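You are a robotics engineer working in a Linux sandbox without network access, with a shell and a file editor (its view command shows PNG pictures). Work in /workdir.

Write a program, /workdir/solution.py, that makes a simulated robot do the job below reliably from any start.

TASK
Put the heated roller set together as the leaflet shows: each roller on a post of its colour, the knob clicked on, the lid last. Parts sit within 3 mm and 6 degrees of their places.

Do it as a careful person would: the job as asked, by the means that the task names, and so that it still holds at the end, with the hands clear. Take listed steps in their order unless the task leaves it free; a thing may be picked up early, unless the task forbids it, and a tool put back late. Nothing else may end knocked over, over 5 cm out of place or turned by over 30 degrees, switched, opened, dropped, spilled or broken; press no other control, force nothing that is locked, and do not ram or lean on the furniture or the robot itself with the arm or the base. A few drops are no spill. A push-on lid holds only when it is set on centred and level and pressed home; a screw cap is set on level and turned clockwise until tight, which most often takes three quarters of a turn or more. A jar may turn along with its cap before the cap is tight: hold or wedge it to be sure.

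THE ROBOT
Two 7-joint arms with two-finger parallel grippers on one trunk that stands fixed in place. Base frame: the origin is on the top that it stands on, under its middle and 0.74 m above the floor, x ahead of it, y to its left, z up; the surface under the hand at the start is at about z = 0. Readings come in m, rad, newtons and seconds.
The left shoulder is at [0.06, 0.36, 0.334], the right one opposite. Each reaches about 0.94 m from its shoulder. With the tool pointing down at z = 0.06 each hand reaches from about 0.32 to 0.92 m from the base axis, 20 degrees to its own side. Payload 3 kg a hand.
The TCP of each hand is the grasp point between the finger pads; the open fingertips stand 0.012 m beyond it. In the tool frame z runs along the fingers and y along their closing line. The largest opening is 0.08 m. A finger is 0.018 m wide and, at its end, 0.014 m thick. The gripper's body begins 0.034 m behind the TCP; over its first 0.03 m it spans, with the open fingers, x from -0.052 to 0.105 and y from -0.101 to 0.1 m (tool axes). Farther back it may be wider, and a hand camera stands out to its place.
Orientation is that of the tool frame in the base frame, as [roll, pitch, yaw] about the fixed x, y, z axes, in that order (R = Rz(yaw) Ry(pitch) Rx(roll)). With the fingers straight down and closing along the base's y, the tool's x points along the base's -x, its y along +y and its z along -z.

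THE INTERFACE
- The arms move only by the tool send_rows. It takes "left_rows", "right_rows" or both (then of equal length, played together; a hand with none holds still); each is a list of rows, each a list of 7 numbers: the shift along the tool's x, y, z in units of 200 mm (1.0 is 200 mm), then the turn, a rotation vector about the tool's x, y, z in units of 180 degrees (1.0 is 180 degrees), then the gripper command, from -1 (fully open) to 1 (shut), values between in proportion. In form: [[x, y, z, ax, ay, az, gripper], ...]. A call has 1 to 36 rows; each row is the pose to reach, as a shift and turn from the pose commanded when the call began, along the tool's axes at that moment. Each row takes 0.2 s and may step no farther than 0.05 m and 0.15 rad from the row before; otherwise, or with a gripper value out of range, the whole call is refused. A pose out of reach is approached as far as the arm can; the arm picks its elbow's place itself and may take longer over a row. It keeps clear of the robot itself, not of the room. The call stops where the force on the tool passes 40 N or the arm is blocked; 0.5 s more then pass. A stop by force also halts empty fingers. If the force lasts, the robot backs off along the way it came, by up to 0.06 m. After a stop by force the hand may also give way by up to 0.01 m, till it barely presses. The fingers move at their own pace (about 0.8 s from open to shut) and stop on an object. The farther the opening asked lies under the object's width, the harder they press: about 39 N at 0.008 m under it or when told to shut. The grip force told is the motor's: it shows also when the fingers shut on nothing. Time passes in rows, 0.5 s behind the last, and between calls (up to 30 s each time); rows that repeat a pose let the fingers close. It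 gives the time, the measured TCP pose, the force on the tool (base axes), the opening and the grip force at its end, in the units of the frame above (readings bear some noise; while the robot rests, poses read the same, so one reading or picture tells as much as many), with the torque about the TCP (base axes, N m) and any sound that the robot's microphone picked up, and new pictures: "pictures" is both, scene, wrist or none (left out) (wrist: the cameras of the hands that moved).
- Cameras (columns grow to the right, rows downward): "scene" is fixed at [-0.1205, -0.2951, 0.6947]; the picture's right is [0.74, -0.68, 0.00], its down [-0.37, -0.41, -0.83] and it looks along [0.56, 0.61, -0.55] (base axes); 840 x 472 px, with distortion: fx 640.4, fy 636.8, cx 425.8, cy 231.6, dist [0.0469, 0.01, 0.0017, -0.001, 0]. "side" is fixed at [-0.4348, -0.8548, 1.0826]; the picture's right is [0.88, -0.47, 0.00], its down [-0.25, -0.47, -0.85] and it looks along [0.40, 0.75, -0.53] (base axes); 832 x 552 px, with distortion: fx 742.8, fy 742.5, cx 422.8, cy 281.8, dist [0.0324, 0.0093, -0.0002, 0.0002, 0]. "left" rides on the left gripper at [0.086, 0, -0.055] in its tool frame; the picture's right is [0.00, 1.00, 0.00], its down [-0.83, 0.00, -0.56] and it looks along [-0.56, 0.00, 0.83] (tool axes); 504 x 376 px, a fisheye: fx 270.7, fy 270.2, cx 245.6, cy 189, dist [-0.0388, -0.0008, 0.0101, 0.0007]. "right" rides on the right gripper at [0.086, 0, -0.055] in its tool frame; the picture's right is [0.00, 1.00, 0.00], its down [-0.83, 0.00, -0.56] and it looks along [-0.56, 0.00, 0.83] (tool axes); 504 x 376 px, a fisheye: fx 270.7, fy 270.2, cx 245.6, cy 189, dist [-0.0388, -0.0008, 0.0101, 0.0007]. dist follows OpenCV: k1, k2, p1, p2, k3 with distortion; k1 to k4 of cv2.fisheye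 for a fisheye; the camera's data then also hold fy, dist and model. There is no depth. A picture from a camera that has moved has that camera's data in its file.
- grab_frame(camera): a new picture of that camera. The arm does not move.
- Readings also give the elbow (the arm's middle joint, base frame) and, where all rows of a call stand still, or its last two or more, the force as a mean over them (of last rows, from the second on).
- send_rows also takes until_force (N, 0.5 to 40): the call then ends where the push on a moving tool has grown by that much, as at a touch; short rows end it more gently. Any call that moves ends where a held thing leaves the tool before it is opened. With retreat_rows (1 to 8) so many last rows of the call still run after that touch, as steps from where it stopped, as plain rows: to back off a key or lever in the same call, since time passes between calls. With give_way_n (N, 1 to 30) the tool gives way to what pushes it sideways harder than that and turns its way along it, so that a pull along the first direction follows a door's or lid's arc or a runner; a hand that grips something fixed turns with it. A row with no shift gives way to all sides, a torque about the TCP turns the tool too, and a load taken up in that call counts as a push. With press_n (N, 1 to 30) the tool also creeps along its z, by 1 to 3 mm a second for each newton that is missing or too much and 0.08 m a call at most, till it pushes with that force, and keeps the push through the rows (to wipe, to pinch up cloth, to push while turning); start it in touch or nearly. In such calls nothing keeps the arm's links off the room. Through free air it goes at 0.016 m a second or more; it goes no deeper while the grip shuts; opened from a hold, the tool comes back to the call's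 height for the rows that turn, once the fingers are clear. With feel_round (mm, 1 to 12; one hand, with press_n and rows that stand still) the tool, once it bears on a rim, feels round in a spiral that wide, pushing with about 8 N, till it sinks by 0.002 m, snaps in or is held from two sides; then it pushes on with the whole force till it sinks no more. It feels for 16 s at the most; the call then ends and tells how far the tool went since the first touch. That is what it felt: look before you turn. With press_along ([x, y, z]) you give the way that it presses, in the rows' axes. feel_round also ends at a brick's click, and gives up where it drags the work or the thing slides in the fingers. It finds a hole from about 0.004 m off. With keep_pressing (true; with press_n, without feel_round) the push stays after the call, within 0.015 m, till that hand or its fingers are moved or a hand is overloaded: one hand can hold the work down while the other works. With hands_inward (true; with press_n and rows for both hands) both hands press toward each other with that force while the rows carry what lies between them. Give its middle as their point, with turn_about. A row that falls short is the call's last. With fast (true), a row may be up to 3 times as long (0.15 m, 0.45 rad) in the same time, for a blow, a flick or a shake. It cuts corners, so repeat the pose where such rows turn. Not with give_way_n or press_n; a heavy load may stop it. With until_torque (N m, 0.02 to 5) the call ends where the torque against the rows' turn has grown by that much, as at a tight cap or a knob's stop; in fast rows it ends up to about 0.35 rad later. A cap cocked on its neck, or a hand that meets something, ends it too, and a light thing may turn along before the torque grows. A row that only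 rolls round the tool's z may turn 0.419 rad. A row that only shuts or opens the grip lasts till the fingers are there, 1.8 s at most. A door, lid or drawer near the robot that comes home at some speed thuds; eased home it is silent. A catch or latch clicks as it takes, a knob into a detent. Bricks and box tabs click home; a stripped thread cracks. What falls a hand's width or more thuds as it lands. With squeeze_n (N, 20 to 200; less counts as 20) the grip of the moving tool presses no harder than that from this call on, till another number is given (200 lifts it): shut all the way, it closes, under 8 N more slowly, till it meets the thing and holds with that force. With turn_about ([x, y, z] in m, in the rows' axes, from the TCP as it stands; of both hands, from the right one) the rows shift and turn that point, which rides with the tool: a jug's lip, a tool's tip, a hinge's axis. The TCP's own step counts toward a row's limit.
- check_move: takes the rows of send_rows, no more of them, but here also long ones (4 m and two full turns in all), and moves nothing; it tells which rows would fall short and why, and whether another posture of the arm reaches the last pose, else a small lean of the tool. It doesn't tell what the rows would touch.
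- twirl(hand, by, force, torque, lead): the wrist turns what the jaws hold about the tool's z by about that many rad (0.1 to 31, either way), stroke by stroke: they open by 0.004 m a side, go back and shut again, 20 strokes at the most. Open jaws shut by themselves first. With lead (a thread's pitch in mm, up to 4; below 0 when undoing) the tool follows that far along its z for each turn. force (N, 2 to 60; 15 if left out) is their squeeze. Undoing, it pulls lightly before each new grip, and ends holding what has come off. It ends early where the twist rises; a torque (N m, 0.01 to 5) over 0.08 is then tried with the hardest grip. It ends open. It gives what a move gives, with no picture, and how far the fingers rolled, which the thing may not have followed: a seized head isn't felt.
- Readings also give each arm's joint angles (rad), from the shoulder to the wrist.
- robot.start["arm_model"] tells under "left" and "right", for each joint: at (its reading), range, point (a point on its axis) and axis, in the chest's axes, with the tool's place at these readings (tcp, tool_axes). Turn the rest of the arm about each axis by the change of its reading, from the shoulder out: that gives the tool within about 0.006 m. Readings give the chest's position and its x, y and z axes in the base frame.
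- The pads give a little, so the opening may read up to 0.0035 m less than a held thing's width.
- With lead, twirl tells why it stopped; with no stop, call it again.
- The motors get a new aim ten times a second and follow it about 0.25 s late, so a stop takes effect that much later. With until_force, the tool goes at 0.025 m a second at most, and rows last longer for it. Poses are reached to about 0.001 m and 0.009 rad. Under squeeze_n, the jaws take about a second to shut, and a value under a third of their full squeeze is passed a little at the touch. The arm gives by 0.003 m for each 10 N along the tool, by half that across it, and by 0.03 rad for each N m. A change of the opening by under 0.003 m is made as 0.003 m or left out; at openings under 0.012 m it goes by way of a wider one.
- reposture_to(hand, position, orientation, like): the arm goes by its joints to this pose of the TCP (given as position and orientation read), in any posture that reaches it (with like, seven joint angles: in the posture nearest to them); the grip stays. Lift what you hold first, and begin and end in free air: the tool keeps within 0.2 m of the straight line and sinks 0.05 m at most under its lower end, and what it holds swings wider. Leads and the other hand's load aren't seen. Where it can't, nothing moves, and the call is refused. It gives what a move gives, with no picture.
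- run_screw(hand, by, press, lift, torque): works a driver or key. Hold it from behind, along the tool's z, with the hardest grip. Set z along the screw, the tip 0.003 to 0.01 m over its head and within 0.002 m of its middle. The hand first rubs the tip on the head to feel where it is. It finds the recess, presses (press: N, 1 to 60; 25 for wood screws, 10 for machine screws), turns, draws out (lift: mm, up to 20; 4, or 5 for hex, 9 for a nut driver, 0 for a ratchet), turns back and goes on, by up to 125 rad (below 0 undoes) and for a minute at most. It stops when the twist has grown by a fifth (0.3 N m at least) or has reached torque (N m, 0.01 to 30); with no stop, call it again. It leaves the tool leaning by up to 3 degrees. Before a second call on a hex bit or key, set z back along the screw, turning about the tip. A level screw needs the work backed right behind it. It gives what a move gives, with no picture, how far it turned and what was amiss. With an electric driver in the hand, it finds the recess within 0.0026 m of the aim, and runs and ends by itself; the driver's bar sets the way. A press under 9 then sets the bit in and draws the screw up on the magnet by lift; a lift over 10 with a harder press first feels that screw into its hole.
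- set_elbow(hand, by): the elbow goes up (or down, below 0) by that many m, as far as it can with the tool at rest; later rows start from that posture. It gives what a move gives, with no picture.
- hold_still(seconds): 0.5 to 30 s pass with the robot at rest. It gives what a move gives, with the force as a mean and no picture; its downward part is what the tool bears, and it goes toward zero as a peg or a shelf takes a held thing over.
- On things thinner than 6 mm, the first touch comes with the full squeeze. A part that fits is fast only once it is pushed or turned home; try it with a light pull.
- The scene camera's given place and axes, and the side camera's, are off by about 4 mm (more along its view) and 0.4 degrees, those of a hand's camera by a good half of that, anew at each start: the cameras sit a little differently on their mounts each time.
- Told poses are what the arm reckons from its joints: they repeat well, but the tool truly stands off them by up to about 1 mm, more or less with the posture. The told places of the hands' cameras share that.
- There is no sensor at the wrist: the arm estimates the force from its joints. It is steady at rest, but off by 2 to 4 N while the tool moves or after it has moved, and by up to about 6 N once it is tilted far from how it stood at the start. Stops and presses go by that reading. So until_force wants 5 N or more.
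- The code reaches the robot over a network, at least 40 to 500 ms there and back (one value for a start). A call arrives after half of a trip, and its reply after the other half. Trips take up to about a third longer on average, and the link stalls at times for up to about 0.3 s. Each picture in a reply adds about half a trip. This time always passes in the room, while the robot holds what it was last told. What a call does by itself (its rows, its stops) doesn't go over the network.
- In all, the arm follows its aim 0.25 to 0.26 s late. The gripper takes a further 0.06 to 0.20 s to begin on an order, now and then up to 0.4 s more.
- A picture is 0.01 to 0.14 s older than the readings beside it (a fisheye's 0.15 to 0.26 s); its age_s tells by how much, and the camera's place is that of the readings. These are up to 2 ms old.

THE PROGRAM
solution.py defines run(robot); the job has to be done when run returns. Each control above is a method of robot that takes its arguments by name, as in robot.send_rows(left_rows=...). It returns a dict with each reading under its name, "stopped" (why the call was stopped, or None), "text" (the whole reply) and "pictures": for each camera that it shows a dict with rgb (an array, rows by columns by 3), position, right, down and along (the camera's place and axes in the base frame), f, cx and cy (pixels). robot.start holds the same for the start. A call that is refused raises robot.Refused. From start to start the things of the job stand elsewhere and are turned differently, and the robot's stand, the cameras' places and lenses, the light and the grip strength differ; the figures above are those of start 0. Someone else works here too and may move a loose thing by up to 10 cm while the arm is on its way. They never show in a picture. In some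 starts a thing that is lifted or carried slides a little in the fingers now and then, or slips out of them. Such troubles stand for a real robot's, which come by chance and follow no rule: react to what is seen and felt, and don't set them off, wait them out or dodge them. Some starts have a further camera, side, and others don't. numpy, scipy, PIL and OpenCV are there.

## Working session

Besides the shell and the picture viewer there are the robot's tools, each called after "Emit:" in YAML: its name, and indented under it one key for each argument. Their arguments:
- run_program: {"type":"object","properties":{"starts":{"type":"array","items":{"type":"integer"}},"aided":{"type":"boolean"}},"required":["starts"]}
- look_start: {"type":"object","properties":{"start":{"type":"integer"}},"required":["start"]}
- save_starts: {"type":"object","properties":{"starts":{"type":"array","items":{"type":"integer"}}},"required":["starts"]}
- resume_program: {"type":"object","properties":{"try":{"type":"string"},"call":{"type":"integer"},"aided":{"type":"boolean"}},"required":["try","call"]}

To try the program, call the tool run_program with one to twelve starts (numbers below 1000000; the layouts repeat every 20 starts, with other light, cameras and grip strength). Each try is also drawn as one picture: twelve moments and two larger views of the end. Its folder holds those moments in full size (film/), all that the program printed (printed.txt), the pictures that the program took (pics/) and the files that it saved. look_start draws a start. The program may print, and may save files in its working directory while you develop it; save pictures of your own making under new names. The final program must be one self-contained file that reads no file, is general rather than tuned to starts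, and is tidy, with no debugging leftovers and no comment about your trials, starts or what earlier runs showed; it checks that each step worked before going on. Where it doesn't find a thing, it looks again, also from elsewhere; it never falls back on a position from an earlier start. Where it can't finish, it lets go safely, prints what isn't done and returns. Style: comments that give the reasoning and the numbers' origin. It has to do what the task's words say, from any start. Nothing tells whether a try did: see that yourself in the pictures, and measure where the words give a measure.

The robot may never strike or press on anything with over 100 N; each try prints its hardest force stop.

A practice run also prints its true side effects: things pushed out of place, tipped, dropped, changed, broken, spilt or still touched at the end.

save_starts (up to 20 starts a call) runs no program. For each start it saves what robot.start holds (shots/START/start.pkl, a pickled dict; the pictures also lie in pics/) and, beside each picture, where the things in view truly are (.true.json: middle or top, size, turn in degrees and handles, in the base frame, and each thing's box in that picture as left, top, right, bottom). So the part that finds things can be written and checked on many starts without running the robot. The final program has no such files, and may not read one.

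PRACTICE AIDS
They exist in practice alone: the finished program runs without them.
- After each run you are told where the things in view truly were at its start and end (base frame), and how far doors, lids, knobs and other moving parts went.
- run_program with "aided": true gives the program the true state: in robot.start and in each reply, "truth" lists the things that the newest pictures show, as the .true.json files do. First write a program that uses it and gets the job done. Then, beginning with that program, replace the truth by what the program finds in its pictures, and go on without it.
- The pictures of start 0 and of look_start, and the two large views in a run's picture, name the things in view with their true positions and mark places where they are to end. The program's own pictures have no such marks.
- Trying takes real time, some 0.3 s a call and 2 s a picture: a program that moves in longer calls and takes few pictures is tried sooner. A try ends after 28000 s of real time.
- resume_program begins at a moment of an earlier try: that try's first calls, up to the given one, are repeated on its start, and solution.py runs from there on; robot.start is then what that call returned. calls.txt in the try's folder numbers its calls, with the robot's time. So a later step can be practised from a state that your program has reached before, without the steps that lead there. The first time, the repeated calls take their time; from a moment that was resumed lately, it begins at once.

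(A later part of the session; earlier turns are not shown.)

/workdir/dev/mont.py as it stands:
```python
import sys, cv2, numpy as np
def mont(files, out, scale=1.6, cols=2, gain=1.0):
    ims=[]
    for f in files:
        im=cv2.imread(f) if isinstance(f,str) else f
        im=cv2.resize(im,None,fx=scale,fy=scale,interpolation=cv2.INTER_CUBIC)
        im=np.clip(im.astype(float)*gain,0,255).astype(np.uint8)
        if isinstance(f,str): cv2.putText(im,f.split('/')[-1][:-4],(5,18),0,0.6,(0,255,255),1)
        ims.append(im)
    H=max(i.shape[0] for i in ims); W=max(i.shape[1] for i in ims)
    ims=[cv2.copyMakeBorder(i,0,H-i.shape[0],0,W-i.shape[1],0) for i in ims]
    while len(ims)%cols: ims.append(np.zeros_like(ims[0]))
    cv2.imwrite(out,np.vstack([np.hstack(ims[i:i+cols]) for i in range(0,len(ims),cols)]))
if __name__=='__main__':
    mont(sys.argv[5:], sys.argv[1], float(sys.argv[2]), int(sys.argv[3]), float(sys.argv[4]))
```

```bash
cd /workdir; ls; cat build.sh; wc -l src/*.py dev/*.py; cat src/a_geometry.py src/b_model.py
```

```text
build.sh
dev
pics
runs
shots
solution.py
src
start0
tmp
#!/bin/sh
cd /workdir
if [ "$1" = dev ]; then cat src/*.py dev/hooks.py > solution.py; else cat src/*.py > solution.py; fi
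python3 -m py_compile solution.py && rm -rf __pycache__ && wc -l solution.py
  130 src/a_geometry.py
  147 src/b_model.py
  207 src/c_vision.py
  167 src/d_plan.py
   84 src/e_arm.py
  399 src/f_job.py
   54 dev/cam.py
    5 dev/clipsets.py
   62 dev/geo.py
   59 dev/hooks.py
   30 dev/kin.py
   39 dev/lib0.py
   15 dev/mont.py
   40 dev/off.py
   88 dev/probe.py
   15 dev/rect.py
   31 dev/shape.py
  135 dev/stat.py
   19 dev/t_plan.py
   20 dev/tone.py
 1746 total
"""Put the heated roller set together: rollers, clips, knob, tin and lid, in the leaflet's order.

The left hand does the work and its camera does the seeing. Every thing is a few convex
solids whose outline is fitted to the pictures. For each part the program picks a grip that
is free and in reach at both ends, or else sets the part down in the open to take it anew.
It looks before each grip, over each seat and after letting go, and feels each part home.
Whatever doesn't go as expected leads to a new look over the table and a new plan.
"""
import itertools

import cv2
import numpy as np
from scipy.spatial import ConvexHull
from scipy.spatial.transform import Rotation

MM = 1e-3
DEG = np.pi / 180
UP = np.array([0.0, 0.0, 1.0])


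class Trouble(Exception):
    """A step didn't work out."""


# ------------------------------------------------------------------ poses and solids

def pose(position=(0, 0, 0), axes=np.eye(3)):
    T = np.eye(4)
    T[:3, :3], T[:3, 3] = axes, position
    return T


def turn(x=0.0, y=0.0, z=0.0):
    """The matrix of a rotation vector."""
    return cv2.Rodrigues(np.array([x, y, z], float))[0]


def twist(v):
    """The pose of a shift v[:3] with a rotation vector v[3:]."""
    return pose(v[:3], turn(*v[3:]))


def twist_of(T):
    return np.r_[T[:3, 3], Rotation.from_matrix(T[:3, :3]).as_rotvec()]


def inverse(T):
    return pose(-T[:3, :3].T @ T[:3, 3], T[:3, :3].T)


def moved(T, points):
    return points @ T[:3, :3].T + T[:3, 3]


def shifted(T, x=0.0, y=0.0, z=0.0):
    return pose(T[:3, 3] + (x, y, z), T[:3, :3])


def length(v):
    return np.linalg.norm(v, axis=-1)


def unit(v):
    return v / np.maximum(length(v), 1e-12)[..., None]


def spread(shifts_mm, turns_deg):
    """How far a pose may be off along and about its three axes."""
    return np.r_[np.multiply(shifts_mm, MM), np.multiply(turns_deg, DEG)]


class Solid:
    """A convex piece given by its corners in mm. If it has a look, its outline is
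    followed in the pictures."""

    def __init__(self, corners, look=None):
        hull = ConvexHull(np.array(corners, float) * MM)
        self.corners, self.look = hull.points[hull.vertices], look
        self.planes = np.unique(hull.equations.round(6), axis=0)
        self.centre = (hull.min_bound + hull.max_bound) / 2
        self.radius = length(self.corners - self.centre).max()

    def heights(self, T, points):
        """How far points lie outside each face, with the solid's frame at T."""
        return moved(inverse(T), points) @ self.planes[:, :3].T + self.planes[:, 3]

    def entry(self, T, eye, points, margin):
        """Where the rays from eye (0) through points (1) enter it; inf if they miss."""
        start = self.heights(T, eye) - margin
        fall = start - (self.heights(T, points) - margin)
        with np.errstate(divide="ignore", invalid="ignore"):
            cut = start / fall
        enter = np.where(fall >= 0, cut, 0).max(-1)
        leave = np.where(fall < 0, cut, np.inf).min(-1)
        return np.where(enter < leave, enter, np.inf)


def box(x, y, z):
    return list(itertools.product(x, y, z))


def rounded(x, y, z, radius):
    """Corners of a box with rounded edges."""
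    ways = unit(np.array([way for way in box(*[(-1, 0, 1)] * 3) if any(way)]))
    inner = box(*[(low + radius, high - radius) for low, high in (x, y, z)])
    return [corner + radius * way for corner in inner for way in ways]


def lathe(*rings, x=0.0, y=0.0):
    """Corners of a round piece with an upright axis, from (radius, z) pairs."""
    angles = np.arange(32) * np.pi / 16
    return [(x + r * np.cos(a), y + r * np.sin(a), z) for r, z in rings for a in angles]


def prism(half_length, profile, side=1):
    """Corners of a (y, z) profile drawn out along x."""
    return [(x, side * y, z) for x in (-half_length, half_length) for y, z in profile]


def walls(x, y, thickness, height):
    """Four walls round the rectangle x by y."""
    outer_x, outer_y = [(low - thickness, high + thickness) for low, high in (x, y)]
    return ([Solid(box((x[k], outer_x[k]), outer_y, (0, height))) for k in (0, 1)]
            + [Solid(box(outer_x, (y[k], outer_y[k]), (0, height))) for k in (0, 1)])


def skin(low, high, step):
    """Points all over the faces of a box."""
    points = np.array(box(*[np.linspace(a, b, int((b - a) / step) + 2) for a, b in zip(low, high)]))
    return points[np.any((points == low) | (points == high), axis=1)]


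# ------------------------------------------------------------------ the hand

SHOULDER = np.array([0.06, 0.36, 0.334])
DOWN = np.diag([-1.0, 1.0, -1.0])    # fingers down, the camera on the robot's side

# Boxes round the hand in mm, tool axes: palm, body, cable box, camera with bracket, last two links.
# They lie within the given spans of the gripper and are measured in the fixed cameras' pictures.
HAND = [((-22, -102, -55), (22, 102, -34)), ((-32, -102, -110), (32, 102, -55)),
        ((-53, -17, -84), (-30, 17, -49)), ((32, -15, -85), (108, 15, -52)),
        ((-44, -44, -150), (44, 44, -110)), ((-55, -55, -250), (55, 55, -150))]
# A finger's (y from the pad, z) profile in mm: the given tip, and the wider shank behind it.
FINGER = [[(0, 12), (14, 12), (14, -9), (0, -9)], [(0, -9), (14, -8), (25, -24), (25, -45), (0, -45)]]


def hand_axes(yaw, lean):
    """Fingers down, turned by yaw, and leaning away from the camera's side."""
    return turn(z=yaw) @ DOWN @ turn(y=lean)


def finger_solids(width):
    return [Solid(prism(9, np.add(profile, (width / 2 / MM, 0)), side))
            for profile in FINGER for side in (-1, 1)]


def hand_points(width):
    """Points on the hand, close enough that no post or rail passes between them.
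    The body is only known roughly, so it gets 3 mm more."""
    tip = skin((-9, 0, -8), (9, 14, 12), 7)
    shank = np.array([(x, y, z) for x in (-9, 0, 9) for y, z in ((19, -16), (25, -24), (25, -34), (5, -20))])
    finger = np.vstack([tip, shank]) + (0, width / 2 / MM, 0)
    body = [skin(np.subtract(low, 3), np.add(high, 3), 14 if high[2] > -53 else 25) for low, high in HAND]
    return np.vstack([finger, finger * (1, -1, 1), *body]) * MM


# ------------------------------------------------------------------ the set
# Sizes are in mm, from outlines fitted to close views and from the gripper's openings.

class Kind:
    """A sort of thing. A part's frame lies in the middle of its underside, z up.

    holds: how it can be gripped, best first: (turn of the closing line from y in degrees,
        width, largest lean from its z in degrees, points (across, up) to close on).
    falls: rotation vectors, in degrees, into the other poses in which it comes to rest.
    order: how many turns about z leave it the same. flips: it is the same upside down.
    shown: the share of its outline that usually shows as edges (less for gloss and pale on pale).
    """

    def __init__(self, name, solids, holds=(), falls=(), order=1, flips=False, shown=0.95):
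        self.name, self.solids, self.round, self.shown = name, solids, order > 2, shown
        self.corners = np.vstack([solid.corners for solid in solids])
        low, high = self.corners.min(0), self.corners.max(0)
        self.centre = (low + high) / 2
        self.twins = [pose(axes=turn(z=2 * np.pi * k / order)) for k in range(order)]
        if flips:
            self.twins += [pose((0, 0, high[2]), turn(x=np.pi)) @ twin for twin in self.twins]
        self.rests = [np.eye(4)] + [self.resting(turn(*np.multiply(fall, DEG))) for fall in falls]
        if holds:
            self.points = skin(low, high, 10 * MM)
            self.grips, self.widths, self.costs = map(np.array, zip(*self.list_grips(holds)))

    def resting(self, axes):
        x, y, _ = axes @ self.centre
        return pose((-x, -y, -(self.corners @ axes[2]).min()), axes)

    def list_grips(self, holds):
        """The tool's pose in the part's frame, the width and the cost of every grip."""
        sides = (0,) if self.round else (0, 180)
        for rank, (heading, width, most, points) in enumerate(holds):
            for (k, (across, up)), side, lean, (back, extra) in itertools.product(
                    enumerate(points), sides, range(-most, most + 1, 5), ((4, 0), (8, 0.5), (0, 0.7))):
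                axes = hand_axes((heading + side) * DEG, lean * DEG)
                grip = pose((turn(z=heading * DEG) @ (across, 0, up) - back * axes[:, 2]) * MM, axes)
                if moved(inverse(grip), self.corners)[:, 2].min() > -28 * MM:    # the palm is at -34
                    yield grip, width * MM, 3 * rank + k + extra


def roller(colour, flange):
    """A ribbed core between two flanges. Held near the top, it leaves room for the fingers
    between its neighbours."""
    solids = [Solid(lathe((r, low), (r, high)), colour)
              for r, low, high in ((flange - 1, 0, 62), (flange, 0, 3), (flange, 59, 62))]
    holds = [(0, 2 * flange, 90, [(0, 53), (0, 44), (0, 35)])]
    return Kind(colour + " roller", solids, holds, falls=[(90, 0, 0)], order=24, flips=True)


CLAW = [(4.3, 0), (7.7, 0), (11.3, 9), (12.5, 16), (10.4, 24), (5.5, 31), (2.8, 31), (3.6, 22), (3.6, 4)]
WING = [(2.5, 30), (6, 30), (9.5, 38.5), (8.8, 45.5), (7, 45.5)]

PURPLE, TEAL, ORANGE = roller("purple", 17.7), roller("teal", 14.7), roller("orange", 12)
CLIP = Kind("clip",
            [Solid(prism(half, profile, side), "brown")
             for half, profile in ((13, CLAW), (7.8, WING)) for side in (-1, 1)],
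            [(0, 19, 60, [(0, 42)]), (90, 26, 180, [(0, 22), (7, 20), (-7, 20), (7, 12), (-7, 12)])],
            falls=[(0, 90, 0), (97, 0, 0), (180, 0, 0)], order=2, shown=0.65)
KNOB = Kind("knob",
            [Solid(lathe((13, 0), (13, 14.2), (11, 16)), "grey"), Solid(lathe((8, 16), (8, 16.2)), "light")],
            [(0, 26, 180, [(0, 13), (0, 9), (7, 9), (-7, 9)])], falls=[(90, 0, 0), (180, 0, 0)], order=24)
TIN = Kind("tin", [Solid(rounded((-11.8, 11.8), (-26, 26), (0, 26.2), 1.7), "pink")],
           [(0, 52, 180, [(0, 21), (7, 18), (-7, 18), (7, 9), (-7, 9)])], falls=[(90, 0, 0)], order=2)
LID = Kind("lid",    # it is clear, so only its handle is followed
           [Solid(box((-121, 121), (-65, 65), (0, 72))), Solid(rounded((-35, 35), (-8, 8), (72.3, 92.3), 3), "white")],
           [(0, 16, 15, [(0, 85)])], order=2, shown=0.75)

# The base's frame lies in the middle of its deck, x pointing away from the control panel.
# Each post stands in a ring of its roller's colour and width.
BASE_HEIGHT = 40 * MM
POST_LINES = [(PURPLE, 65, 18, 8.5), (TEAL, 22, 15, 7), (ORANGE, -16, 12, 5.5)]    # x, radii of ring and post
POST_ROWS = (93, 46, -1, -48)
RAIL_Y, BAYS = -95.3, (69.5, 39.5, 9.5, -20.5)
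BASE = Kind("base", [
    Solid(box((-99, 99), (-128, 128), (-40, 0))),
    *[Solid(lathe((ring, -0.1), (ring, 0), x=x, y=y), kind.solids[0].look)
      for kind, x, ring, _ in POST_LINES for y in POST_ROWS],
    *[Solid(lathe((post, 0), (post, 45), (post / 2, 50), x=x, y=y))
      for _, x, _, post in POST_LINES for y in POST_ROWS],
    Solid(box((-36, 85), (RAIL_Y - 3, RAIL_Y + 3), (0, 18))),
    Solid(box((-36, 85), (RAIL_Y - 3, RAIL_Y + 3), (19, 19.5)), "light"),    # the rail's top
    Solid(lathe((3.5, 0), (3, 2), x=-72), "red"),                            # lamp
    Solid(lathe((3, 0), (3, 8), x=-72, y=80)),                               # the knob's spindle
    *walls((-43.7, 91), (-122, 121), 3, 8),                                  # the lid's rim
    *walls((-85.5, -58.5), (-97.8, -42.8), 3, 8)])                           # the tin's pocket
# Things to keep clear of: the leaflet leaning back by 30 degrees behind the base (base's frame),
# and the tab that each clip is laid out on (clip's frame).
LEAFLET = Kind("leaflet", [Solid([(x, y, z) for y in (-260, 240) for x, z in ((115, -52), (300, -52), (300, 268))])])
TAB = Kind("tab", [Solid(box((-12, 12), (-2, 2), (0, 10)))])

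# Where the parts go in the base's frame, in the leaflet's order. The far bays are filled first
# so that the camera sees the rail ahead of each clip.
SEATS = [(kind, pose((x * MM, y * MM, 0), turn(z=yaw * DEG))) for kind, x, y, yaw in [
    *[(kind, x, y, 0) for kind, x, _, _ in POST_LINES for y in POST_ROWS],
    *[(CLIP, x, RAIL_Y, 0) for x in BAYS],
    (KNOB, -72, 80, 0), (TIN, -72, -70.3, 0), (LID, 23.8, 0, 90)]]


class Thing:
    def __init__(self, kind, T):
        self.kind, self.T = kind, T

    @property
    def pieces(self):
        return [(solid, self.T) for solid in self.kind.solids]

    @property
    def centre(self):
        return moved(self.T, self.kind.centre)
```

```bash
cd /workdir; cat src/c_vision.py src/d_plan.py
```

```text
# ------------------------------------------------------------------ seeing

def ramp(value, start, end):
    return np.clip((value - start) / (end - start), 0, 1)


# Each look turns a pixel into a number that drops by about 1 at the thing's outline.
# L is log brightness, a = log(red/green), b = log(blue/green), so shade and exposure
# leave a and b alone. The ramps lie between the measured colours of the thing and of
# what surrounds it, with room for a colour cast of 0.1. Brown, grey and white are too
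# near their surroundings for that and go by contrast alone.
LOOKS = {
    "purple": lambda L, a, b: ramp(a + b, .2, .6) * ramp(b, .1, .35),
    "teal": lambda L, a, b: ramp(a, -.12, -.5),
    "orange": lambda L, a, b: ramp(a, .2, .42) * ramp(a - b, .5, .9),
    "pink": lambda L, a, b: ramp(a + b, -.05, .2) * ramp(b, .35, .2) * ramp(a, .55, .4),
    "red": lambda L, a, b: ramp(a, .2, .7),
    "brown": lambda L, a, b: 2.5 * np.clip(np.minimum(a, -b), -.05, .4) - .7 * L,
    "grey": lambda L, a, b: -2 * np.clip(a - b, .05, .5) - .9 * L,
    "white": lambda L, a, b: -2 * np.clip(a - b, .1, .5) + 1.2 * L,
    "light": lambda L, a, b: 1.8 * L,
    "tint": lambda L, a, b: a - b,
}


class View:
    """A picture of the hand's fisheye, with the hand as it stood."""

    def __init__(self, picture, tool, width, mount):
        axes = np.array([picture[name] for name in ("right", "down", "along")]).T
        self.told = pose(picture["position"], Rotation.from_matrix(axes).as_matrix())
        self.T = self.told @ mount
        self.focal = np.array([picture["f"], picture["fy"]])
        self.middle = np.array([picture["cx"], picture["cy"]])
        self.dist = picture["dist"]
        self.tool = tool
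        self.fingers = [(solid, tool) for solid in finger_solids(width)]
        self.rgb = cv2.GaussianBlur(np.float32(picture["rgb"]), (0, 0), 0.6)
        self.maps = {}

    @property
    def eye(self):
        return self.T[:3, 3]

    def map(self, look):
        if look not in self.maps:
            r, g, b = np.log(self.rgb + 6).transpose(2, 0, 1)    # 6 tames the grain in the dark
            self.maps[look] = LOOKS[look]((r + g + b) / 3, r - g, b - g)
        return self.maps[look]

    def project(self, points):
        q = moved(inverse(self.T), points)
        angle = np.arctan2(length(q[..., :2]), q[..., 2])
        radius = angle * np.polyval([*self.dist[::-1], 1], angle ** 2)
        return unit(q[..., :2]) * radius[..., None] * self.focal + self.middle

    def shows(self, points):
        """Inside the picture, the lens's circle (56 deg) and the gripper's edge (66 deg)."""
        rays, pixels = unit(points - self.eye), self.project(points)
        inside = (pixels > 5) & (pixels < np.array(self.rgb.shape[1::-1]) - 6)
        return (inside.all(-1) & (rays @ self.T[:3, 2] > np.cos(56 * DEG))
                & (rays @ self.tool[:3, 2] > np.cos(66 * DEG)))

    def hidden(self, points, pieces, look, margin):
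        """Points that lie behind one of the pieces, or before one of the given look."""
        hidden = np.zeros(len(points), bool)
        if not pieces or not len(points):
            return hidden
        rays = unit(points - self.eye)
        centres = np.array([moved(T, solid.centre) for solid, T in pieces]) - self.eye
        radii = np.array([solid.radius for solid, _ in pieces]) + 2 * MM
        near = (centres @ rays.T).max(1) ** 2 > length(centres) ** 2 - radii ** 2
        for solid, T in itertools.compress(pieces, near):
            behind = (1 - solid.entry(T, self.eye, points, margin)) * length(points - self.eye)
            hidden |= behind > (-np.inf if solid.look == look else 3 * MM)
        return hidden

    def sample(self, look, points, pieces):
        """The look's values at a grid of points, and where neither fingers nor pieces cover them."""
        free = np.ones(self.rgb.shape[:2], np.uint8)
        for solid, T in self.fingers + pieces:
            outline = self.project(self.outline(solid, T)[0])
            if len(outline):
                cv2.fillPoly(free, [np.int32(outline.round())], 0)
        pixels = np.float32(self.project(points))
        free = cv2.remap(cv2.erode(free, np.ones((5, 5))), pixels, None, cv2.INTER_NEAREST)
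        return cv2.remap(self.map(look), pixels, None, cv2.INTER_LINEAR), free * self.shows(points)

    def outline(self, solid, T):
        """Points about 3 pixels apart along a solid's outline, and the outward normals."""
        corners = moved(T, solid.corners)
        q = moved(inverse(self.T), corners)
        if q[:, 2].min() < 0.01:
            return np.zeros((0, 3)), np.zeros((0, 3))
        order = cv2.convexHull(np.float32(q[:, :2] / q[:, 2:]), returnPoints=False).ravel()
        loop = corners[np.r_[order, order[0]]]
        run = np.r_[0, np.cumsum(length(np.diff(unit(loop - self.eye), axis=0)))]
        at = np.linspace(0, run[-1], int(run[-1] * self.focal[0] / 3) + 4, endpoint=False)
        points = np.stack([np.interp(at, run, loop[:, k]) for k in range(3)], 1)
        sides = np.diff(loop, axis=0)[np.searchsorted(run, at, "right") - 1]
        return points, unit(np.cross(sides, points - self.eye))

    def edges(self, thing, others, reach):
        """Look for the thing's edges within reach pixels of its visible outline.
        Gives the outline's points, the pixels that a metre's shift of each is worth,
        and how many pixels farther out the edge lies (nan where there is none)."""
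        pieces = self.fingers + [piece for other in others for piece in other.pieces]
        found = [np.zeros((0, 7))]
        for solid, T in thing.pieces:
            if not solid.look:
                continue
            points, normals = self.outline(solid, T)
            keep = self.shows(points)
            own = [piece for piece in thing.pieces if piece[0] is not solid]
            keep[keep] = ~self.hidden(points[keep], own, solid.look, 0.1 * MM)
            keep[keep] = ~self.hidden(points[keep], pieces, solid.look, 1 * MM)
            if keep.any():
                points, normals = points[keep], normals[keep]
                pixel = (length(points - self.eye) / self.focal[0])[:, None]
                offsets = self.search(points, normals * pixel, solid.look, reach)
                found.append(np.c_[points, normals / pixel, offsets])
        found = np.vstack(found)
        return found[:, :3], found[:, 3:6], found[:, 6]

    def search(self, points, steps, look, reach):
        offsets = np.arange(-reach - 3, reach + 3.1, 0.5)
        start = self.project(points)
        grid = np.float32(start[:, None] + offsets[:, None] * (self.project(points + steps) - start)[:, None])
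        values = cv2.remap(self.map(look), grid, None, cv2.INTER_LINEAR, borderMode=cv2.BORDER_REPLICATE)
        k = np.arange(6, len(offsets) - 6)
        drop = sum(values[:, k - j] - values[:, k + j] for j in (2, 3, 4)) / 3
        best = np.argmax(drop * np.exp(-(offsets[k] / (1.5 * reach)) ** 2), 1)
        rows = np.arange(len(points))
        # Blur mixes the plain colours linearly, so the edge is where the mix is half and half.
        colours = cv2.remap(self.rgb, grid, None, cv2.INTER_LINEAR)[rows[:, None], k[best, None] + np.arange(-5, 6)]
        outer = colours[:, -2:].mean(1, keepdims=True)
        span = colours[:, :2].mean(1, keepdims=True) - outer
        share = np.clip(((colours - outer) * span).sum(-1) / ((span ** 2).sum(-1) + 1e-6), -0.1, 1.1)
        return np.where(drop[rows, best] > 0.25, offsets[k[best]] - 2.75 + share.sum(1) / 2, np.nan)


def lever(T, points, gains):
    """Pixels gained per twist of the frame T."""
    return np.c_[gains @ T[:3, :3], np.cross(points - T[:3, 3], gains) @ T[:3, :3]]


def fit(thing, views, others, frame, doubt, reaches=(7, 4, 3, 2), mount=None):
    """Move the thing until its outline lies on the edges in the views. It is expected
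    within spread (3 shifts, 3 turns) of where it is, in the given frame. With mount, the
    spread of the camera's place on the hand, that place is fitted along.
    Gives the share of the outline that lies on edges, and its length in points."""
    start, cameras = inverse(frame) @ thing.T, [view.T for view in views]
    weight = np.diag(np.r_[doubt, np.full(6, 1e-9) if mount is None else mount] ** -2.0)
    state = np.zeros(12)
    for reach in reaches:
        rows, offsets = [], []
        for view in views:
            points, gains, found = view.edges(thing, others, reach)
            rows.append(np.c_[lever(frame @ twist(state[:6]), points, gains), -lever(view.T, points, gains)])
            offsets.append(found)
        rows, offsets = np.vstack(rows), np.concatenate(offsets)
        seen, good = len(offsets), np.isfinite(offsets)
        rows, offsets, step = rows[good], offsets[good], np.zeros(12)
        for _ in range(5):
            # Stray edges fade out (Cauchy); neighbours err alike, so each counts as 1.5 pixels off.
            trust = rows.T / (1 + ((offsets - rows @ step) / (0.35 * reach)) ** 2) / 1.5 ** 2
            step = np.linalg.solve(trust @ rows + weight, trust @ offsets - weight @ state)
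        state += step
        thing.T = frame @ twist(state[:6]) @ start
        for view, camera in zip(views, cameras):
            view.T = camera @ twist(state[6:])
    return np.sum(np.abs(offsets - rows @ step) < 1.3) / max(seen, 1), seen


CELL = 3 * MM    # of the map on which things are sought; it covers what the left arm reaches ahead
CELLS = np.dstack(np.meshgrid(np.arange(0.08, 0.75, CELL), np.arange(-0.2, 1.0, CELL), indexing="ij"))


def likely_places(kind, rest, views, floor, known, count):
    """Where the thing may lie in that rest pose on the floor (heights over CELLS). The views are
    laid over each other at its height, where it stands out as a patch of its own shape."""
    pieces = [piece for thing in known for piece in thing.pieces if piece[0].look]
    size = int(length(moved(rest, kind.corners)[:, :2]).max() / CELL) + 5
    yaws = np.linspace(0, 2 * np.pi, 1 if kind.round and rest[2, 2] ** 2 > 0.9 else 2 * size, endpoint=False)
    scores = np.zeros((len(yaws), *floor.shape), np.float32)
    for look in {solid.look for solid in kind.solids} - {None}:
        shapes = [moved(rest, solid.corners) for solid in kind.solids if solid.look == look]
        points = np.dstack([CELLS, floor + np.vstack(shapes)[:, 2].mean()])
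        total, weight = np.zeros((2, *floor.shape), np.float32)
        for view in views:
            values, free = view.sample(look, points, pieces)
            around = [cv2.blur(np.float32(layer), (41, 41)) for layer in (values * free, free)]
            total += free * (values - around[0] / (around[1] + 1e-6))    # exposures differ
            weight += free
        for score, yaw in zip(scores, yaws):
            patch = np.zeros((2 * size + 1,) * 2, np.float32)
            for shape in shapes:
                outline = np.int32(((shape @ turn(z=yaw).T)[:, 1::-1] / CELL + size).round())
                cv2.fillConvexPoly(patch, cv2.convexHull(outline), 1)
            ring = cv2.dilate(patch, np.ones((7, 7))) - patch
            score += cv2.filter2D(total / (weight + 0.5), -1, patch / patch.sum() - ring / ring.sum())
    best = scores.max(0)
    peaks = np.argwhere((best == cv2.dilate(best, np.ones((9, 9)))) & (best > 0.1))
    peaks = sorted(map(tuple, peaks), key=lambda cell: -best[cell])[:count]
    return [pose((*CELLS[cell], floor[cell]), turn(z=yaws[scores[:, cell[0], cell[1]].argmax()])) for cell in peaks]


# ------------------------------------------------------------------ planning

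APPROACH_GAP = 10 * MM    # the fingers come down this much wider than the part
RELEASE_GAP = 5 * MM      # and leave it with this much, to stay off its neighbours


class Relief:
    """The height of some solids as a map. The hand goes straight down and up, so the way to
    a pose is free if the hand stands above the map there."""

    CORNER, SHAPE, STEP = np.array([-0.15, -0.35]), (700, 1000), 1.5 * MM

    def __init__(self, pieces):
        heights, sky = np.zeros(self.SHAPE, np.float32), np.array([0.4, 0.4, 1000])
        for solid, T in pieces:
            cells = np.array(self.cells(moved(T, solid.corners)))
            window = tuple(slice(low, high + 1) for low, high in zip(cells.min(1), cells.max(1)))
            xy = np.dstack(np.mgrid[window]) * self.STEP + self.CORNER
            tops = (1 - solid.entry(T, sky, np.dstack([xy, 0 * xy[..., 0]]), 0)) * sky[2]
            heights[window] = np.maximum(heights[window], tops)
        self.widened = {0: heights}

    def cells(self, points):
        cells = np.clip((points[..., :2] - self.CORNER) / self.STEP + 0.5, 0, np.subtract(self.SHAPE, 1))
        return cells[..., 0].astype(int), cells[..., 1].astype(int)

    def heights(self, points, margin=0):
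        """The greatest height within margin of each point."""
        if margin not in self.widened:
            size = 2 * round(margin / self.STEP) + 1
            self.widened[margin] = cv2.dilate(self.widened[0], cv2.getStructuringElement(cv2.MORPH_ELLIPSE, (size, size)))
        return self.widened[margin][self.cells(points)]

    def room(self, poses, points, margin):
        """How far a body made of these points could sink from each of the poses."""
        rooms = [np.zeros(0)]
        for k in range(0, len(poses), 300):
            some = np.array(poses[k:k + 300])
            places = points @ some[:, :3, :3].transpose(0, 2, 1) + some[:, None, :3, 3]
            rooms.append((places[..., 2] - self.heights(places, margin)).min(1))
        return np.concatenate(rooms)


def wrist_of(tools):
    """The wrist lies 0.207 m behind the TCP and 0.088 m aside, toward the shoulder (arm model)."""
    along = tools[..., :3, 2]
    point = tools[..., :3, 3] - 0.207 * along
    toward = SHOULDER - point
    return point + 0.088 * unit(toward - along * (toward * along).sum(-1, keepdims=True))


def slack(tools):
    """How far the wrist is from where the elbow is folded shut or stretched (elbow's range)."""
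    distance = length(wrist_of(tools) - SHOULDER)
    return np.minimum(distance - 0.222, 0.68 - distance)


def bearings(tools):
    """The direction from the shoulder, and the hand's turn from it as the last joint makes it."""
    out = tools[..., :3, 3] - SHOULDER
    azimuth = np.arctan2(out[..., 1], out[..., 0])
    yaw = np.arctan2(-tools[..., 0, 1], tools[..., 1, 1])
    return azimuth, (yaw - azimuth + 225 * DEG) % (360 * DEG) - 225 * DEG


def arc(start, end):
    """Tool poses round the shoulder, bulging out where the arm would fold up on the way."""
    def polar(T):
        azimuth, spin = bearings(T)
        lean = twist_of(pose(axes=hand_axes(azimuth + spin, 0).T @ T[:3, :3]))[3:]
        return np.r_[azimuth, spin, length((T[:3, 3] - SHOULDER)[:2]), T[2, 3], lean]

    a, b = polar(start), polar(end)
    change = np.abs((b - a) * (1, 0.5, 3, 0, 1, 1, 1)).max()
    poses = []
    for share in np.linspace(0, 1, min(int(change / 0.1) + 2, 13))[1:-1]:
        azimuth, spin, radius, z, *lean = a + share * (b - a)
        out = np.array([np.cos(azimuth), np.sin(azimuth), 0])
        T = pose(SHOULDER * (1, 1, 0) + radius * out + z * UP, hand_axes(azimuth + spin, 0) @ turn(*lean))
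        while slack(T) < 0.04 * np.sin(np.pi * share) * min(change, 1) and radius < 0.5:
            T, radius = shifted(T, *(3 * MM * out)), radius + 3 * MM
        poses.append(T)
    return poses + [end]


def flight(start, end, relief, points, lowest):
    """Straight up from start and across to over end, as low as clears everything."""
    height = max(start[2, 3], end[2, 3])
    for _ in range(2):    # the arc changes with its height
        start, end = (shifted(T, z=height - T[2, 3]) for T in (start, end))
        poses = [start] + arc(start, end)
        dense = [T for a, b in zip(poses, poses[1:]) for T in line(a, b, 10 * MM)]
        bottom = min((points @ T[2, :3]).min() for T in poses) + height
        height += max(0, 10 * MM - relief.room([start] + dense, points, 12 * MM).min(), lowest - bottom)
    return [shifted(T, z=height - T[2, 3]) for T in poses]


def line(start, end, step):
    """Poses from start to end, at most step or 0.12 rad apart (a row may turn 0.15 rad)."""
    way = twist_of(inverse(start) @ end)
    count = int(max(length(way[:3]) / step, length(way[3:]) / 0.12)) + 1
    return [start @ twist(way * k / count) for k in range(1, count + 1)]


def grip_costs(kind, places, relief, gap, barred):
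    """For each place of a part and each grip, how awkward the hand stands; inf if it can't."""
    tools = np.array(places)[:, None] @ kind.grips
    lean, spin = np.arccos(np.clip(-tools[..., 2, 2], -1, 1)), bearings(tools)[1]
    costs = (lean / (25 * DEG)) ** 2 + ((spin + 15 * DEG) / (100 * DEG)) ** 2
    # The fingers pass the part only if they are level. The last joint turns from -209 to 119 degrees.
    fine = (lean < 62 * DEG) & (np.abs(tools[..., 2, 1]) < 0.3) & (np.abs(spin + 45 * DEG) < 150 * DEG)
    tools, costs = tools[fine], costs[fine]
    reach = np.min([slack(tools + pose((0, 0, z), 0)) for z in np.arange(0, 0.17, 0.04)], axis=0)
    costs += 2 * ramp(reach, 0.025, 0)
    costs[(reach < 0) | (wrist_of(tools)[:, 2] < 0.17)] = np.inf    # the forearm stays over the set
    for T in barred:
        costs[np.abs((tools - T) * (1, 1, 1, 10)).max((1, 2)) < 0.25] = np.inf
    widths = np.broadcast_to(kind.widths, fine.shape)[fine]
    for width in np.unique(widths):
        hand = hand_points(width + gap)
        for margin, least, fee in ((3 * MM, 1.5 * MM, np.inf), (4.5 * MM, 3 * MM, 2), (9 * MM, 4 * MM, 1)):
            todo = np.flatnonzero((widths == width) & np.isfinite(costs))
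            costs[todo[relief.room(tools[todo], hand, margin) < least]] += fee
    table = np.full(fine.shape, np.inf)
    table[fine] = costs
    return table


class Move:
    """Take a part by a grip, seen as its twin, and bring it to a place."""

    def __init__(self, cost, part, twin, grip, place, final):
        self.cost, self.part, self.place, self.final = cost, part, place, final
        self.grip = twin @ part.kind.grips[grip]
        self.width = part.kind.widths[grip]
        self.place = place @ inverse(twin)


def plan(part, seat, relief, spots, barred):
    """The best first move toward the seat: straight there if one grip suits both ends, else to
    one of the spots in the open, in a pose from which the part can go on (set upright, say)."""
    kind = part.kind
    twins = kind.twins if kind.round else kind.twins[:1]    # the other grips are listed from both sides
    here = grip_costs(kind, [part.T @ twin for twin in twins], relief, APPROACH_GAP, barred) + kind.costs

    def best(places, costs, final):
        totals = here.min(0) + costs
        place, grip = np.unravel_index(totals.argmin(), totals.shape)
        if np.isfinite(totals[place, grip]):
            return Move(totals[place, grip], part, twins[here[:, grip].argmin()], grip, places[place], final)

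    places = [seat @ twin for twin in kind.twins]
    finish = grip_costs(kind, places, relief, RELEASE_GAP, barred)
    move = best(places, finish, True)
    for rests in (kind.rests[:1], kind.rests):
        if move or np.isinf(here).all() or not spots:
            break
        places = [pose(spot, turn(z=yaw * DEG)) @ rest for spot in spots for yaw in range(0, 360, 30) for rest in rests]
        table = grip_costs(kind, places, relief, APPROACH_GAP, barred)
        table[relief.room(places, kind.points, 12 * MM) < -1 * MM] = np.inf
        onward = finish
        for _ in range(2):    # a part that lies upside down takes two stops
            onward = table + (table + kind.costs + onward.min(0)).min(1, keepdims=True) + 10
            move = move or best(places, onward, False)
    return move
```

```bash
cd /workdir; cat src/e_arm.py; cat dev/hooks.py dev/off.py
```

```text
# ------------------------------------------------------------------ moving

class Arm:
    """Rows count from the commanded pose. They are worked out from the measured one, so a
    second, short move to the same pose takes out the servo's error."""

    def __init__(self, robot, side):
        self.robot, self.side = robot, side
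        self.opening = 0.08
        self.holding = None    # the width of what is in the fingers
        self.heard = ""
        self.read(robot.start)

    def read(self, reply):
        self.reply = reply
        axes = Rotation.from_euler("xyz", reply[self.side + "_orientation"]).as_matrix()
        self.tool = pose(reply[self.side + "_position"], axes)
        self.width = reply[self.side + "_width"]
        self.heard += reply["text"].partition("heard")[2]

    def rows(self, poses):
        ways = [twist_of(inverse(self.tool) @ T) for T in poses]
        grip = float(np.clip(1 - self.opening / 0.04, -1, 1))
        return {self.side + "_rows": [[*(way[:3] / 0.2).tolist(), *(way[3:] / np.pi).tolist(), grip] for way in ways]}

    def send(self, poses, **options):
        """Play some poses. Tells whether a touch ended them."""
        self.read(self.robot.send_rows(**self.rows(poses), **options))
        stopped = self.reply["stopped"]
        if self.holding and ("left the tool" in (stopped or "") or self.width < self.holding - 5 * MM):
            self.holding = None
            raise Trouble("the part slipped out of the fingers")
        if stopped and "until_force" not in options:
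            raise Trouble(stopped)
        miss = twist_of(inverse(self.tool) @ poses[-1])
        if not stopped and (length(miss[:3]) > 10 * MM or length(miss[3:]) > 5 * DEG):
            raise Trouble("the arm fell short")
        return bool(stopped)

    def follow(self, poses, step=30 * MM, **options):
        """Pass through the poses, in calls that stay under half a turn."""
        for _ in range(20):
            steps = [(k, T) for k, ends in enumerate(zip([self.tool] + poses, poses)) for T in line(*ends, step)]
            most = 36 if options else 24
            touched = self.send([T for _, T in steps[:most]], **options)
            if touched or len(steps) <= most:
                return touched
            poses = poses[steps[most][0]:]
        raise Trouble("the arm doesn't arrive")

    def go(self, target, step=20 * MM):
        self.follow([target], step)

    def feel(self, target, force, step):
        """Go until something pushes back. Short steps make a soft touch."""
        return self.follow([target], step, until_force=force)

    def grip(self, opening):
        self.opening, self.holding = opening, None
        self.send([self.tool])

    def picture(self):
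        """The fisheye's picture is up to 0.26 s old, so rest before it is taken."""
        self.send([self.tool], pictures="wrist")
        return self.reply["pictures"][self.side]

    def reaches(self, poses):
        return "every row is in reach" in self.robot.check_move(**self.rows(poses))["text"]

    @property
    def twisted(self):
        """The arm picks its elbow as it goes; the two roll joints can wind up toward their limits."""
        joints = self.reply[self.side + "_joint angles"]
        return max(abs(joints[2]), abs(joints[4])) > 0.9

    def untwist(self):
        """Take the posture with both roll joints straight, where the tool stands."""
        azimuth = float(bearings(self.tool)[0])
        self.read(self.robot.reposture_to(
            hand=self.side, position=self.tool[:3, 3].tolist(),
            orientation=Rotation.from_matrix(self.tool[:3, :3]).as_euler("xyz").tolist(),
            like=[-azimuth, -0.5, 0, 2.75, 0, 0.85, 0]))


# ---- development hooks (not part of the final program)
import builtins, pickle, time, traceback
LOG = open('log.txt', 'w')
def log(*a): builtins.print(*a, file=LOG, flush=True)
def print(*a): log('PRINT', *a); builtins.print(*a)
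np.set_printoptions(precision=1, suppress=True, linewidth=200)
def tw(T): return twist_of(T) * ([1000] * 3 + [1 / DEG] * 3)
def wrap(cls, name, after=None, before=None):
    f = getattr(cls, name) if cls else globals()[name]
    def g(*a, **k):
        s = before(*a, **k) if before else None
        r = f(*a, **k)
        if after: after(r, s, *a, **k)
        return r
    setattr(cls, name, g) if cls else globals().__setitem__(name, g)
NCALL = [0]; JOB = []
class Proxy:
    def __init__(s, r): s._r = r; s.start = r.start; s.Refused = r.Refused
    def __getattr__(s, n):
        f = getattr(s._r, n)
        def g(**k):
            NCALL[0] += 1; r = f(**k)
            if n == 'check_move' and 'every row is in reach' not in r['text']: log('CHECK', r['text'][:400])
            if n == 'reposture_to': log('REPOSTURE', r['left_joint angles'])
            return r
        return g
def _send(r, s, arm, poses, **o):
    e = arm.tool[:3, 3] - poses[-1][:3, 3]
    log('  #%d t%.0f n%d' % (NCALL[0], arm.reply['clock'], len(poses)), arm.tool[:3, 3] * 1000, 'err', e * 1000, 'w%.1f' % (arm.width * 1000), 'F', np.array(arm.reply[arm.side + '_contact_force']), o or '', 'STOP' if r else '', arm.reply['text'].partition('heard')[2][:40].strip())
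wrap(Arm, 'send', _send)
def _look(v, s, job):
    v.n = NCALL[0]
    pickle.dump(dict(n=v.n, tool=v.tool, width=job.arm.width, mount=job.mount, fixed=[(t.kind.name, t.T) for t in job.fixed], parts=[(t.kind.name, t.T) for t in job.parts], load=job.load and (job.parts.index(job.load[0]), job.load[1]), stage=[f.name for f in traceback.extract_stack() if f.name in ('survey', 'find_base', 'pick', 'aim_at', 'carry_out')][-1], T=v.told), open('looks.pkl', 'ab'))
wrap(Job, 'look', _look)
def _fit(r, T0, thing, views, others, frame, *a, **k):
    names = [f.name for f in traceback.extract_stack()]
    if 'find_parts' not in names:
        log('    fit', thing.kind.name, '%.2f %d' % r, 'at', thing.T[:3, 3] * 1000, 'by', tw(inverse(frame) @ thing.T @ inverse(T0) @ frame))
wrap(None, 'fit', _fit, lambda thing, *a, **k: thing.T)
def _parts(r, t, job, views):
    log('PARTS', r, '%.1fs' % (time.process_time() - t), len(views))
    for p in job.parts:
        q = Thing(p.kind, p.T); sh, n = fit.__closure__[2].cell_contents(q, views, job.others(p), pose(p.centre), SEEN, (2,))
        log('   ', p.kind.name, p.centre * 1000, 'tilt %.0f yaw %.0f' % (np.arccos(np.clip(p.T[2, 2], -1, 1)) / DEG, np.arctan2(p.T[1, 0], p.T[0, 0]) / DEG), '%.2f %d' % (sh / p.kind.shown, n))
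wrap(Job, 'find_parts', _parts, lambda *a: time.process_time())
def _lean(T): return 'yaw %.0f lean %.0f' % (sum(bearings(T)) / DEG, np.arctan2(T[2, 0] * -1, -T[2, 2]) / DEG * -1)
def _move(m, t, job, *a):
    log('MOVE', m.part.kind.name, m.part.centre * 1000, _lean(m.part.T @ m.grip), '->', moved(m.place, m.part.kind.centre) * 1000, _lean(m.place @ m.grip), 'final' if m.final else 'STAGE', 'cost %.1f w%.0f' % (m.cost, m.width * 1000), 'tcp', m.grip[:3, 3] * 1000, '%.1fs' % (time.process_time() - t))
wrap(Job, 'next_move', _move, lambda *a: time.process_time())
wrap(Job, 'find_base', lambda r, s, job: log('BASE', tw(job.base.T), 'mount', tw(job.mount)))
wrap(Job, 'lay_out', lambda r, s, job, v: log('SPOTS', *[s * 1000 for s in job.spots]))
_run = run
def run(robot):
    t = time.time()
    try: _run(Proxy(robot))
    except Exception: log(traceback.format_exc()); builtins.print(traceback.format_exc()[-600:])
    log('END calls', NCALL[0], 'cpu %.0f real %.0f' % (time.process_time(), time.time() - t))
# offline harness: loads the sources into this namespace
import json, glob, os, time, sys
SRC=''.join(open(f).read() for f in sorted(glob.glob('/workdir/src/*.py')))
exec(compile(SRC,'solution.py','exec'))
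np.set_printoptions(precision=2,suppress=True,linewidth=160)
CAMT=pose([.086,0,-.055],Rotation.from_matrix(np.array([[0,1,0],[-.8274,0,-.5617],[-.5617,0,.8274]]).T).as_matrix())
KINDS=dict(purple=PURPLE,teal=TEAL,orange=ORANGE,clip=CLIP,knob=KNOB,tin=TIN,lid=LID)
def loadview(run,n,width=.08,mount=None):
    f='/workdir/runs/%s/pics/%03d_left.png'%(run,n)
    d=json.load(open(f[:-4]+'.json')); d['rgb']=cv2.imread(f)[...,::-1].copy()
    v=View(d,np.eye(4),width,np.eye(4)); v=View(d,v.told@inverse(CAMT),width,np.eye(4)); v.raw=d['rgb']
    if mount is not None: v.T=v.told@mount
    return v
def picnums(run): return [int(os.path.basename(f)[:3]) for f in sorted(glob.glob('/workdir/runs/%s/pics/*_left.png'%run))]
def overlay(v,things,others=(),s=3,gain=1.4,crop=None,reach=3,size=None):
    raw=getattr(v,'raw',v.rgb)
    im=np.clip(cv2.resize(raw[...,::-1].astype(np.float32),None,fx=s,fy=s,interpolation=cv2.INTER_CUBIC)*gain,0,255).astype(np.uint8)
    for t in things:
        P,G,o=v.edges(t,[x for x in list(things)+list(others) if x is not t],reach)
        for u,e in zip((v.project(P)+.5)*s-.5,o):
            cv2.circle(im,(int(round(u[0])),int(round(u[1]))),1,(0,255,0) if abs(e)<1.3 else (0,0,255) if np.isnan(e) else (0,255,255),-1)
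    if crop is not None:
        u=((v.project(np.array(crop))+.5)*s).astype(int); h=size or 60*s
        im=cv2.copyMakeBorder(im,h,h,h,h,0); u=np.clip(u,0,[im.shape[1]-2*h,im.shape[0]-2*h]); im=im[u[1]:u[1]+2*h,u[0]:u[0]+2*h]
    return im
sys.path.insert(0,'/workdir/dev')
from mont import mont
def Tz(x,y,z,yaw=0): return pose((x,y,z),turn(z=yaw*DEG))
def truth_layout():
    L=[]
    for c,ps in dict(purple=[(.441,.32),(.441,.182),(.297,.251),(.225,.182)],teal=[(.369,.251),(.441,.251),(.297,.182),(.225,.32)],orange=[(.369,.32),(.369,.182),(.297,.32),(.225,.251)]).items():
        L+=[Thing(KINDS[c],Tz(*p,.012)) for p in ps]
    L+=[Thing(KINDS['clip'],Tz(.24,y,.012,90)) for y in (.41,.47,.53,.59)]
    L+=[Thing(KINDS['knob'],Tz(.22,.765,.012)),Thing(KINDS['tin'],Tz(.22,.68,.012)),Thing(KINDS['lid'],Tz(.385,.727,.012))]
    return L
def calib(run):
    V=[loadview(run,n) for n in picnums(run)[1:9]]
    b=Thing(BASE,Tz(.4,.495,.052)); L=truth_layout()
    r=fit(b,V,L,b.T,[.01,.01,.002,.002,.002,.05],(7,5,4,3,2,2),mount=[.003]*3+[.005]*3)
    return V,b,L,inverse(V[0].told)@V[0].T,r
```

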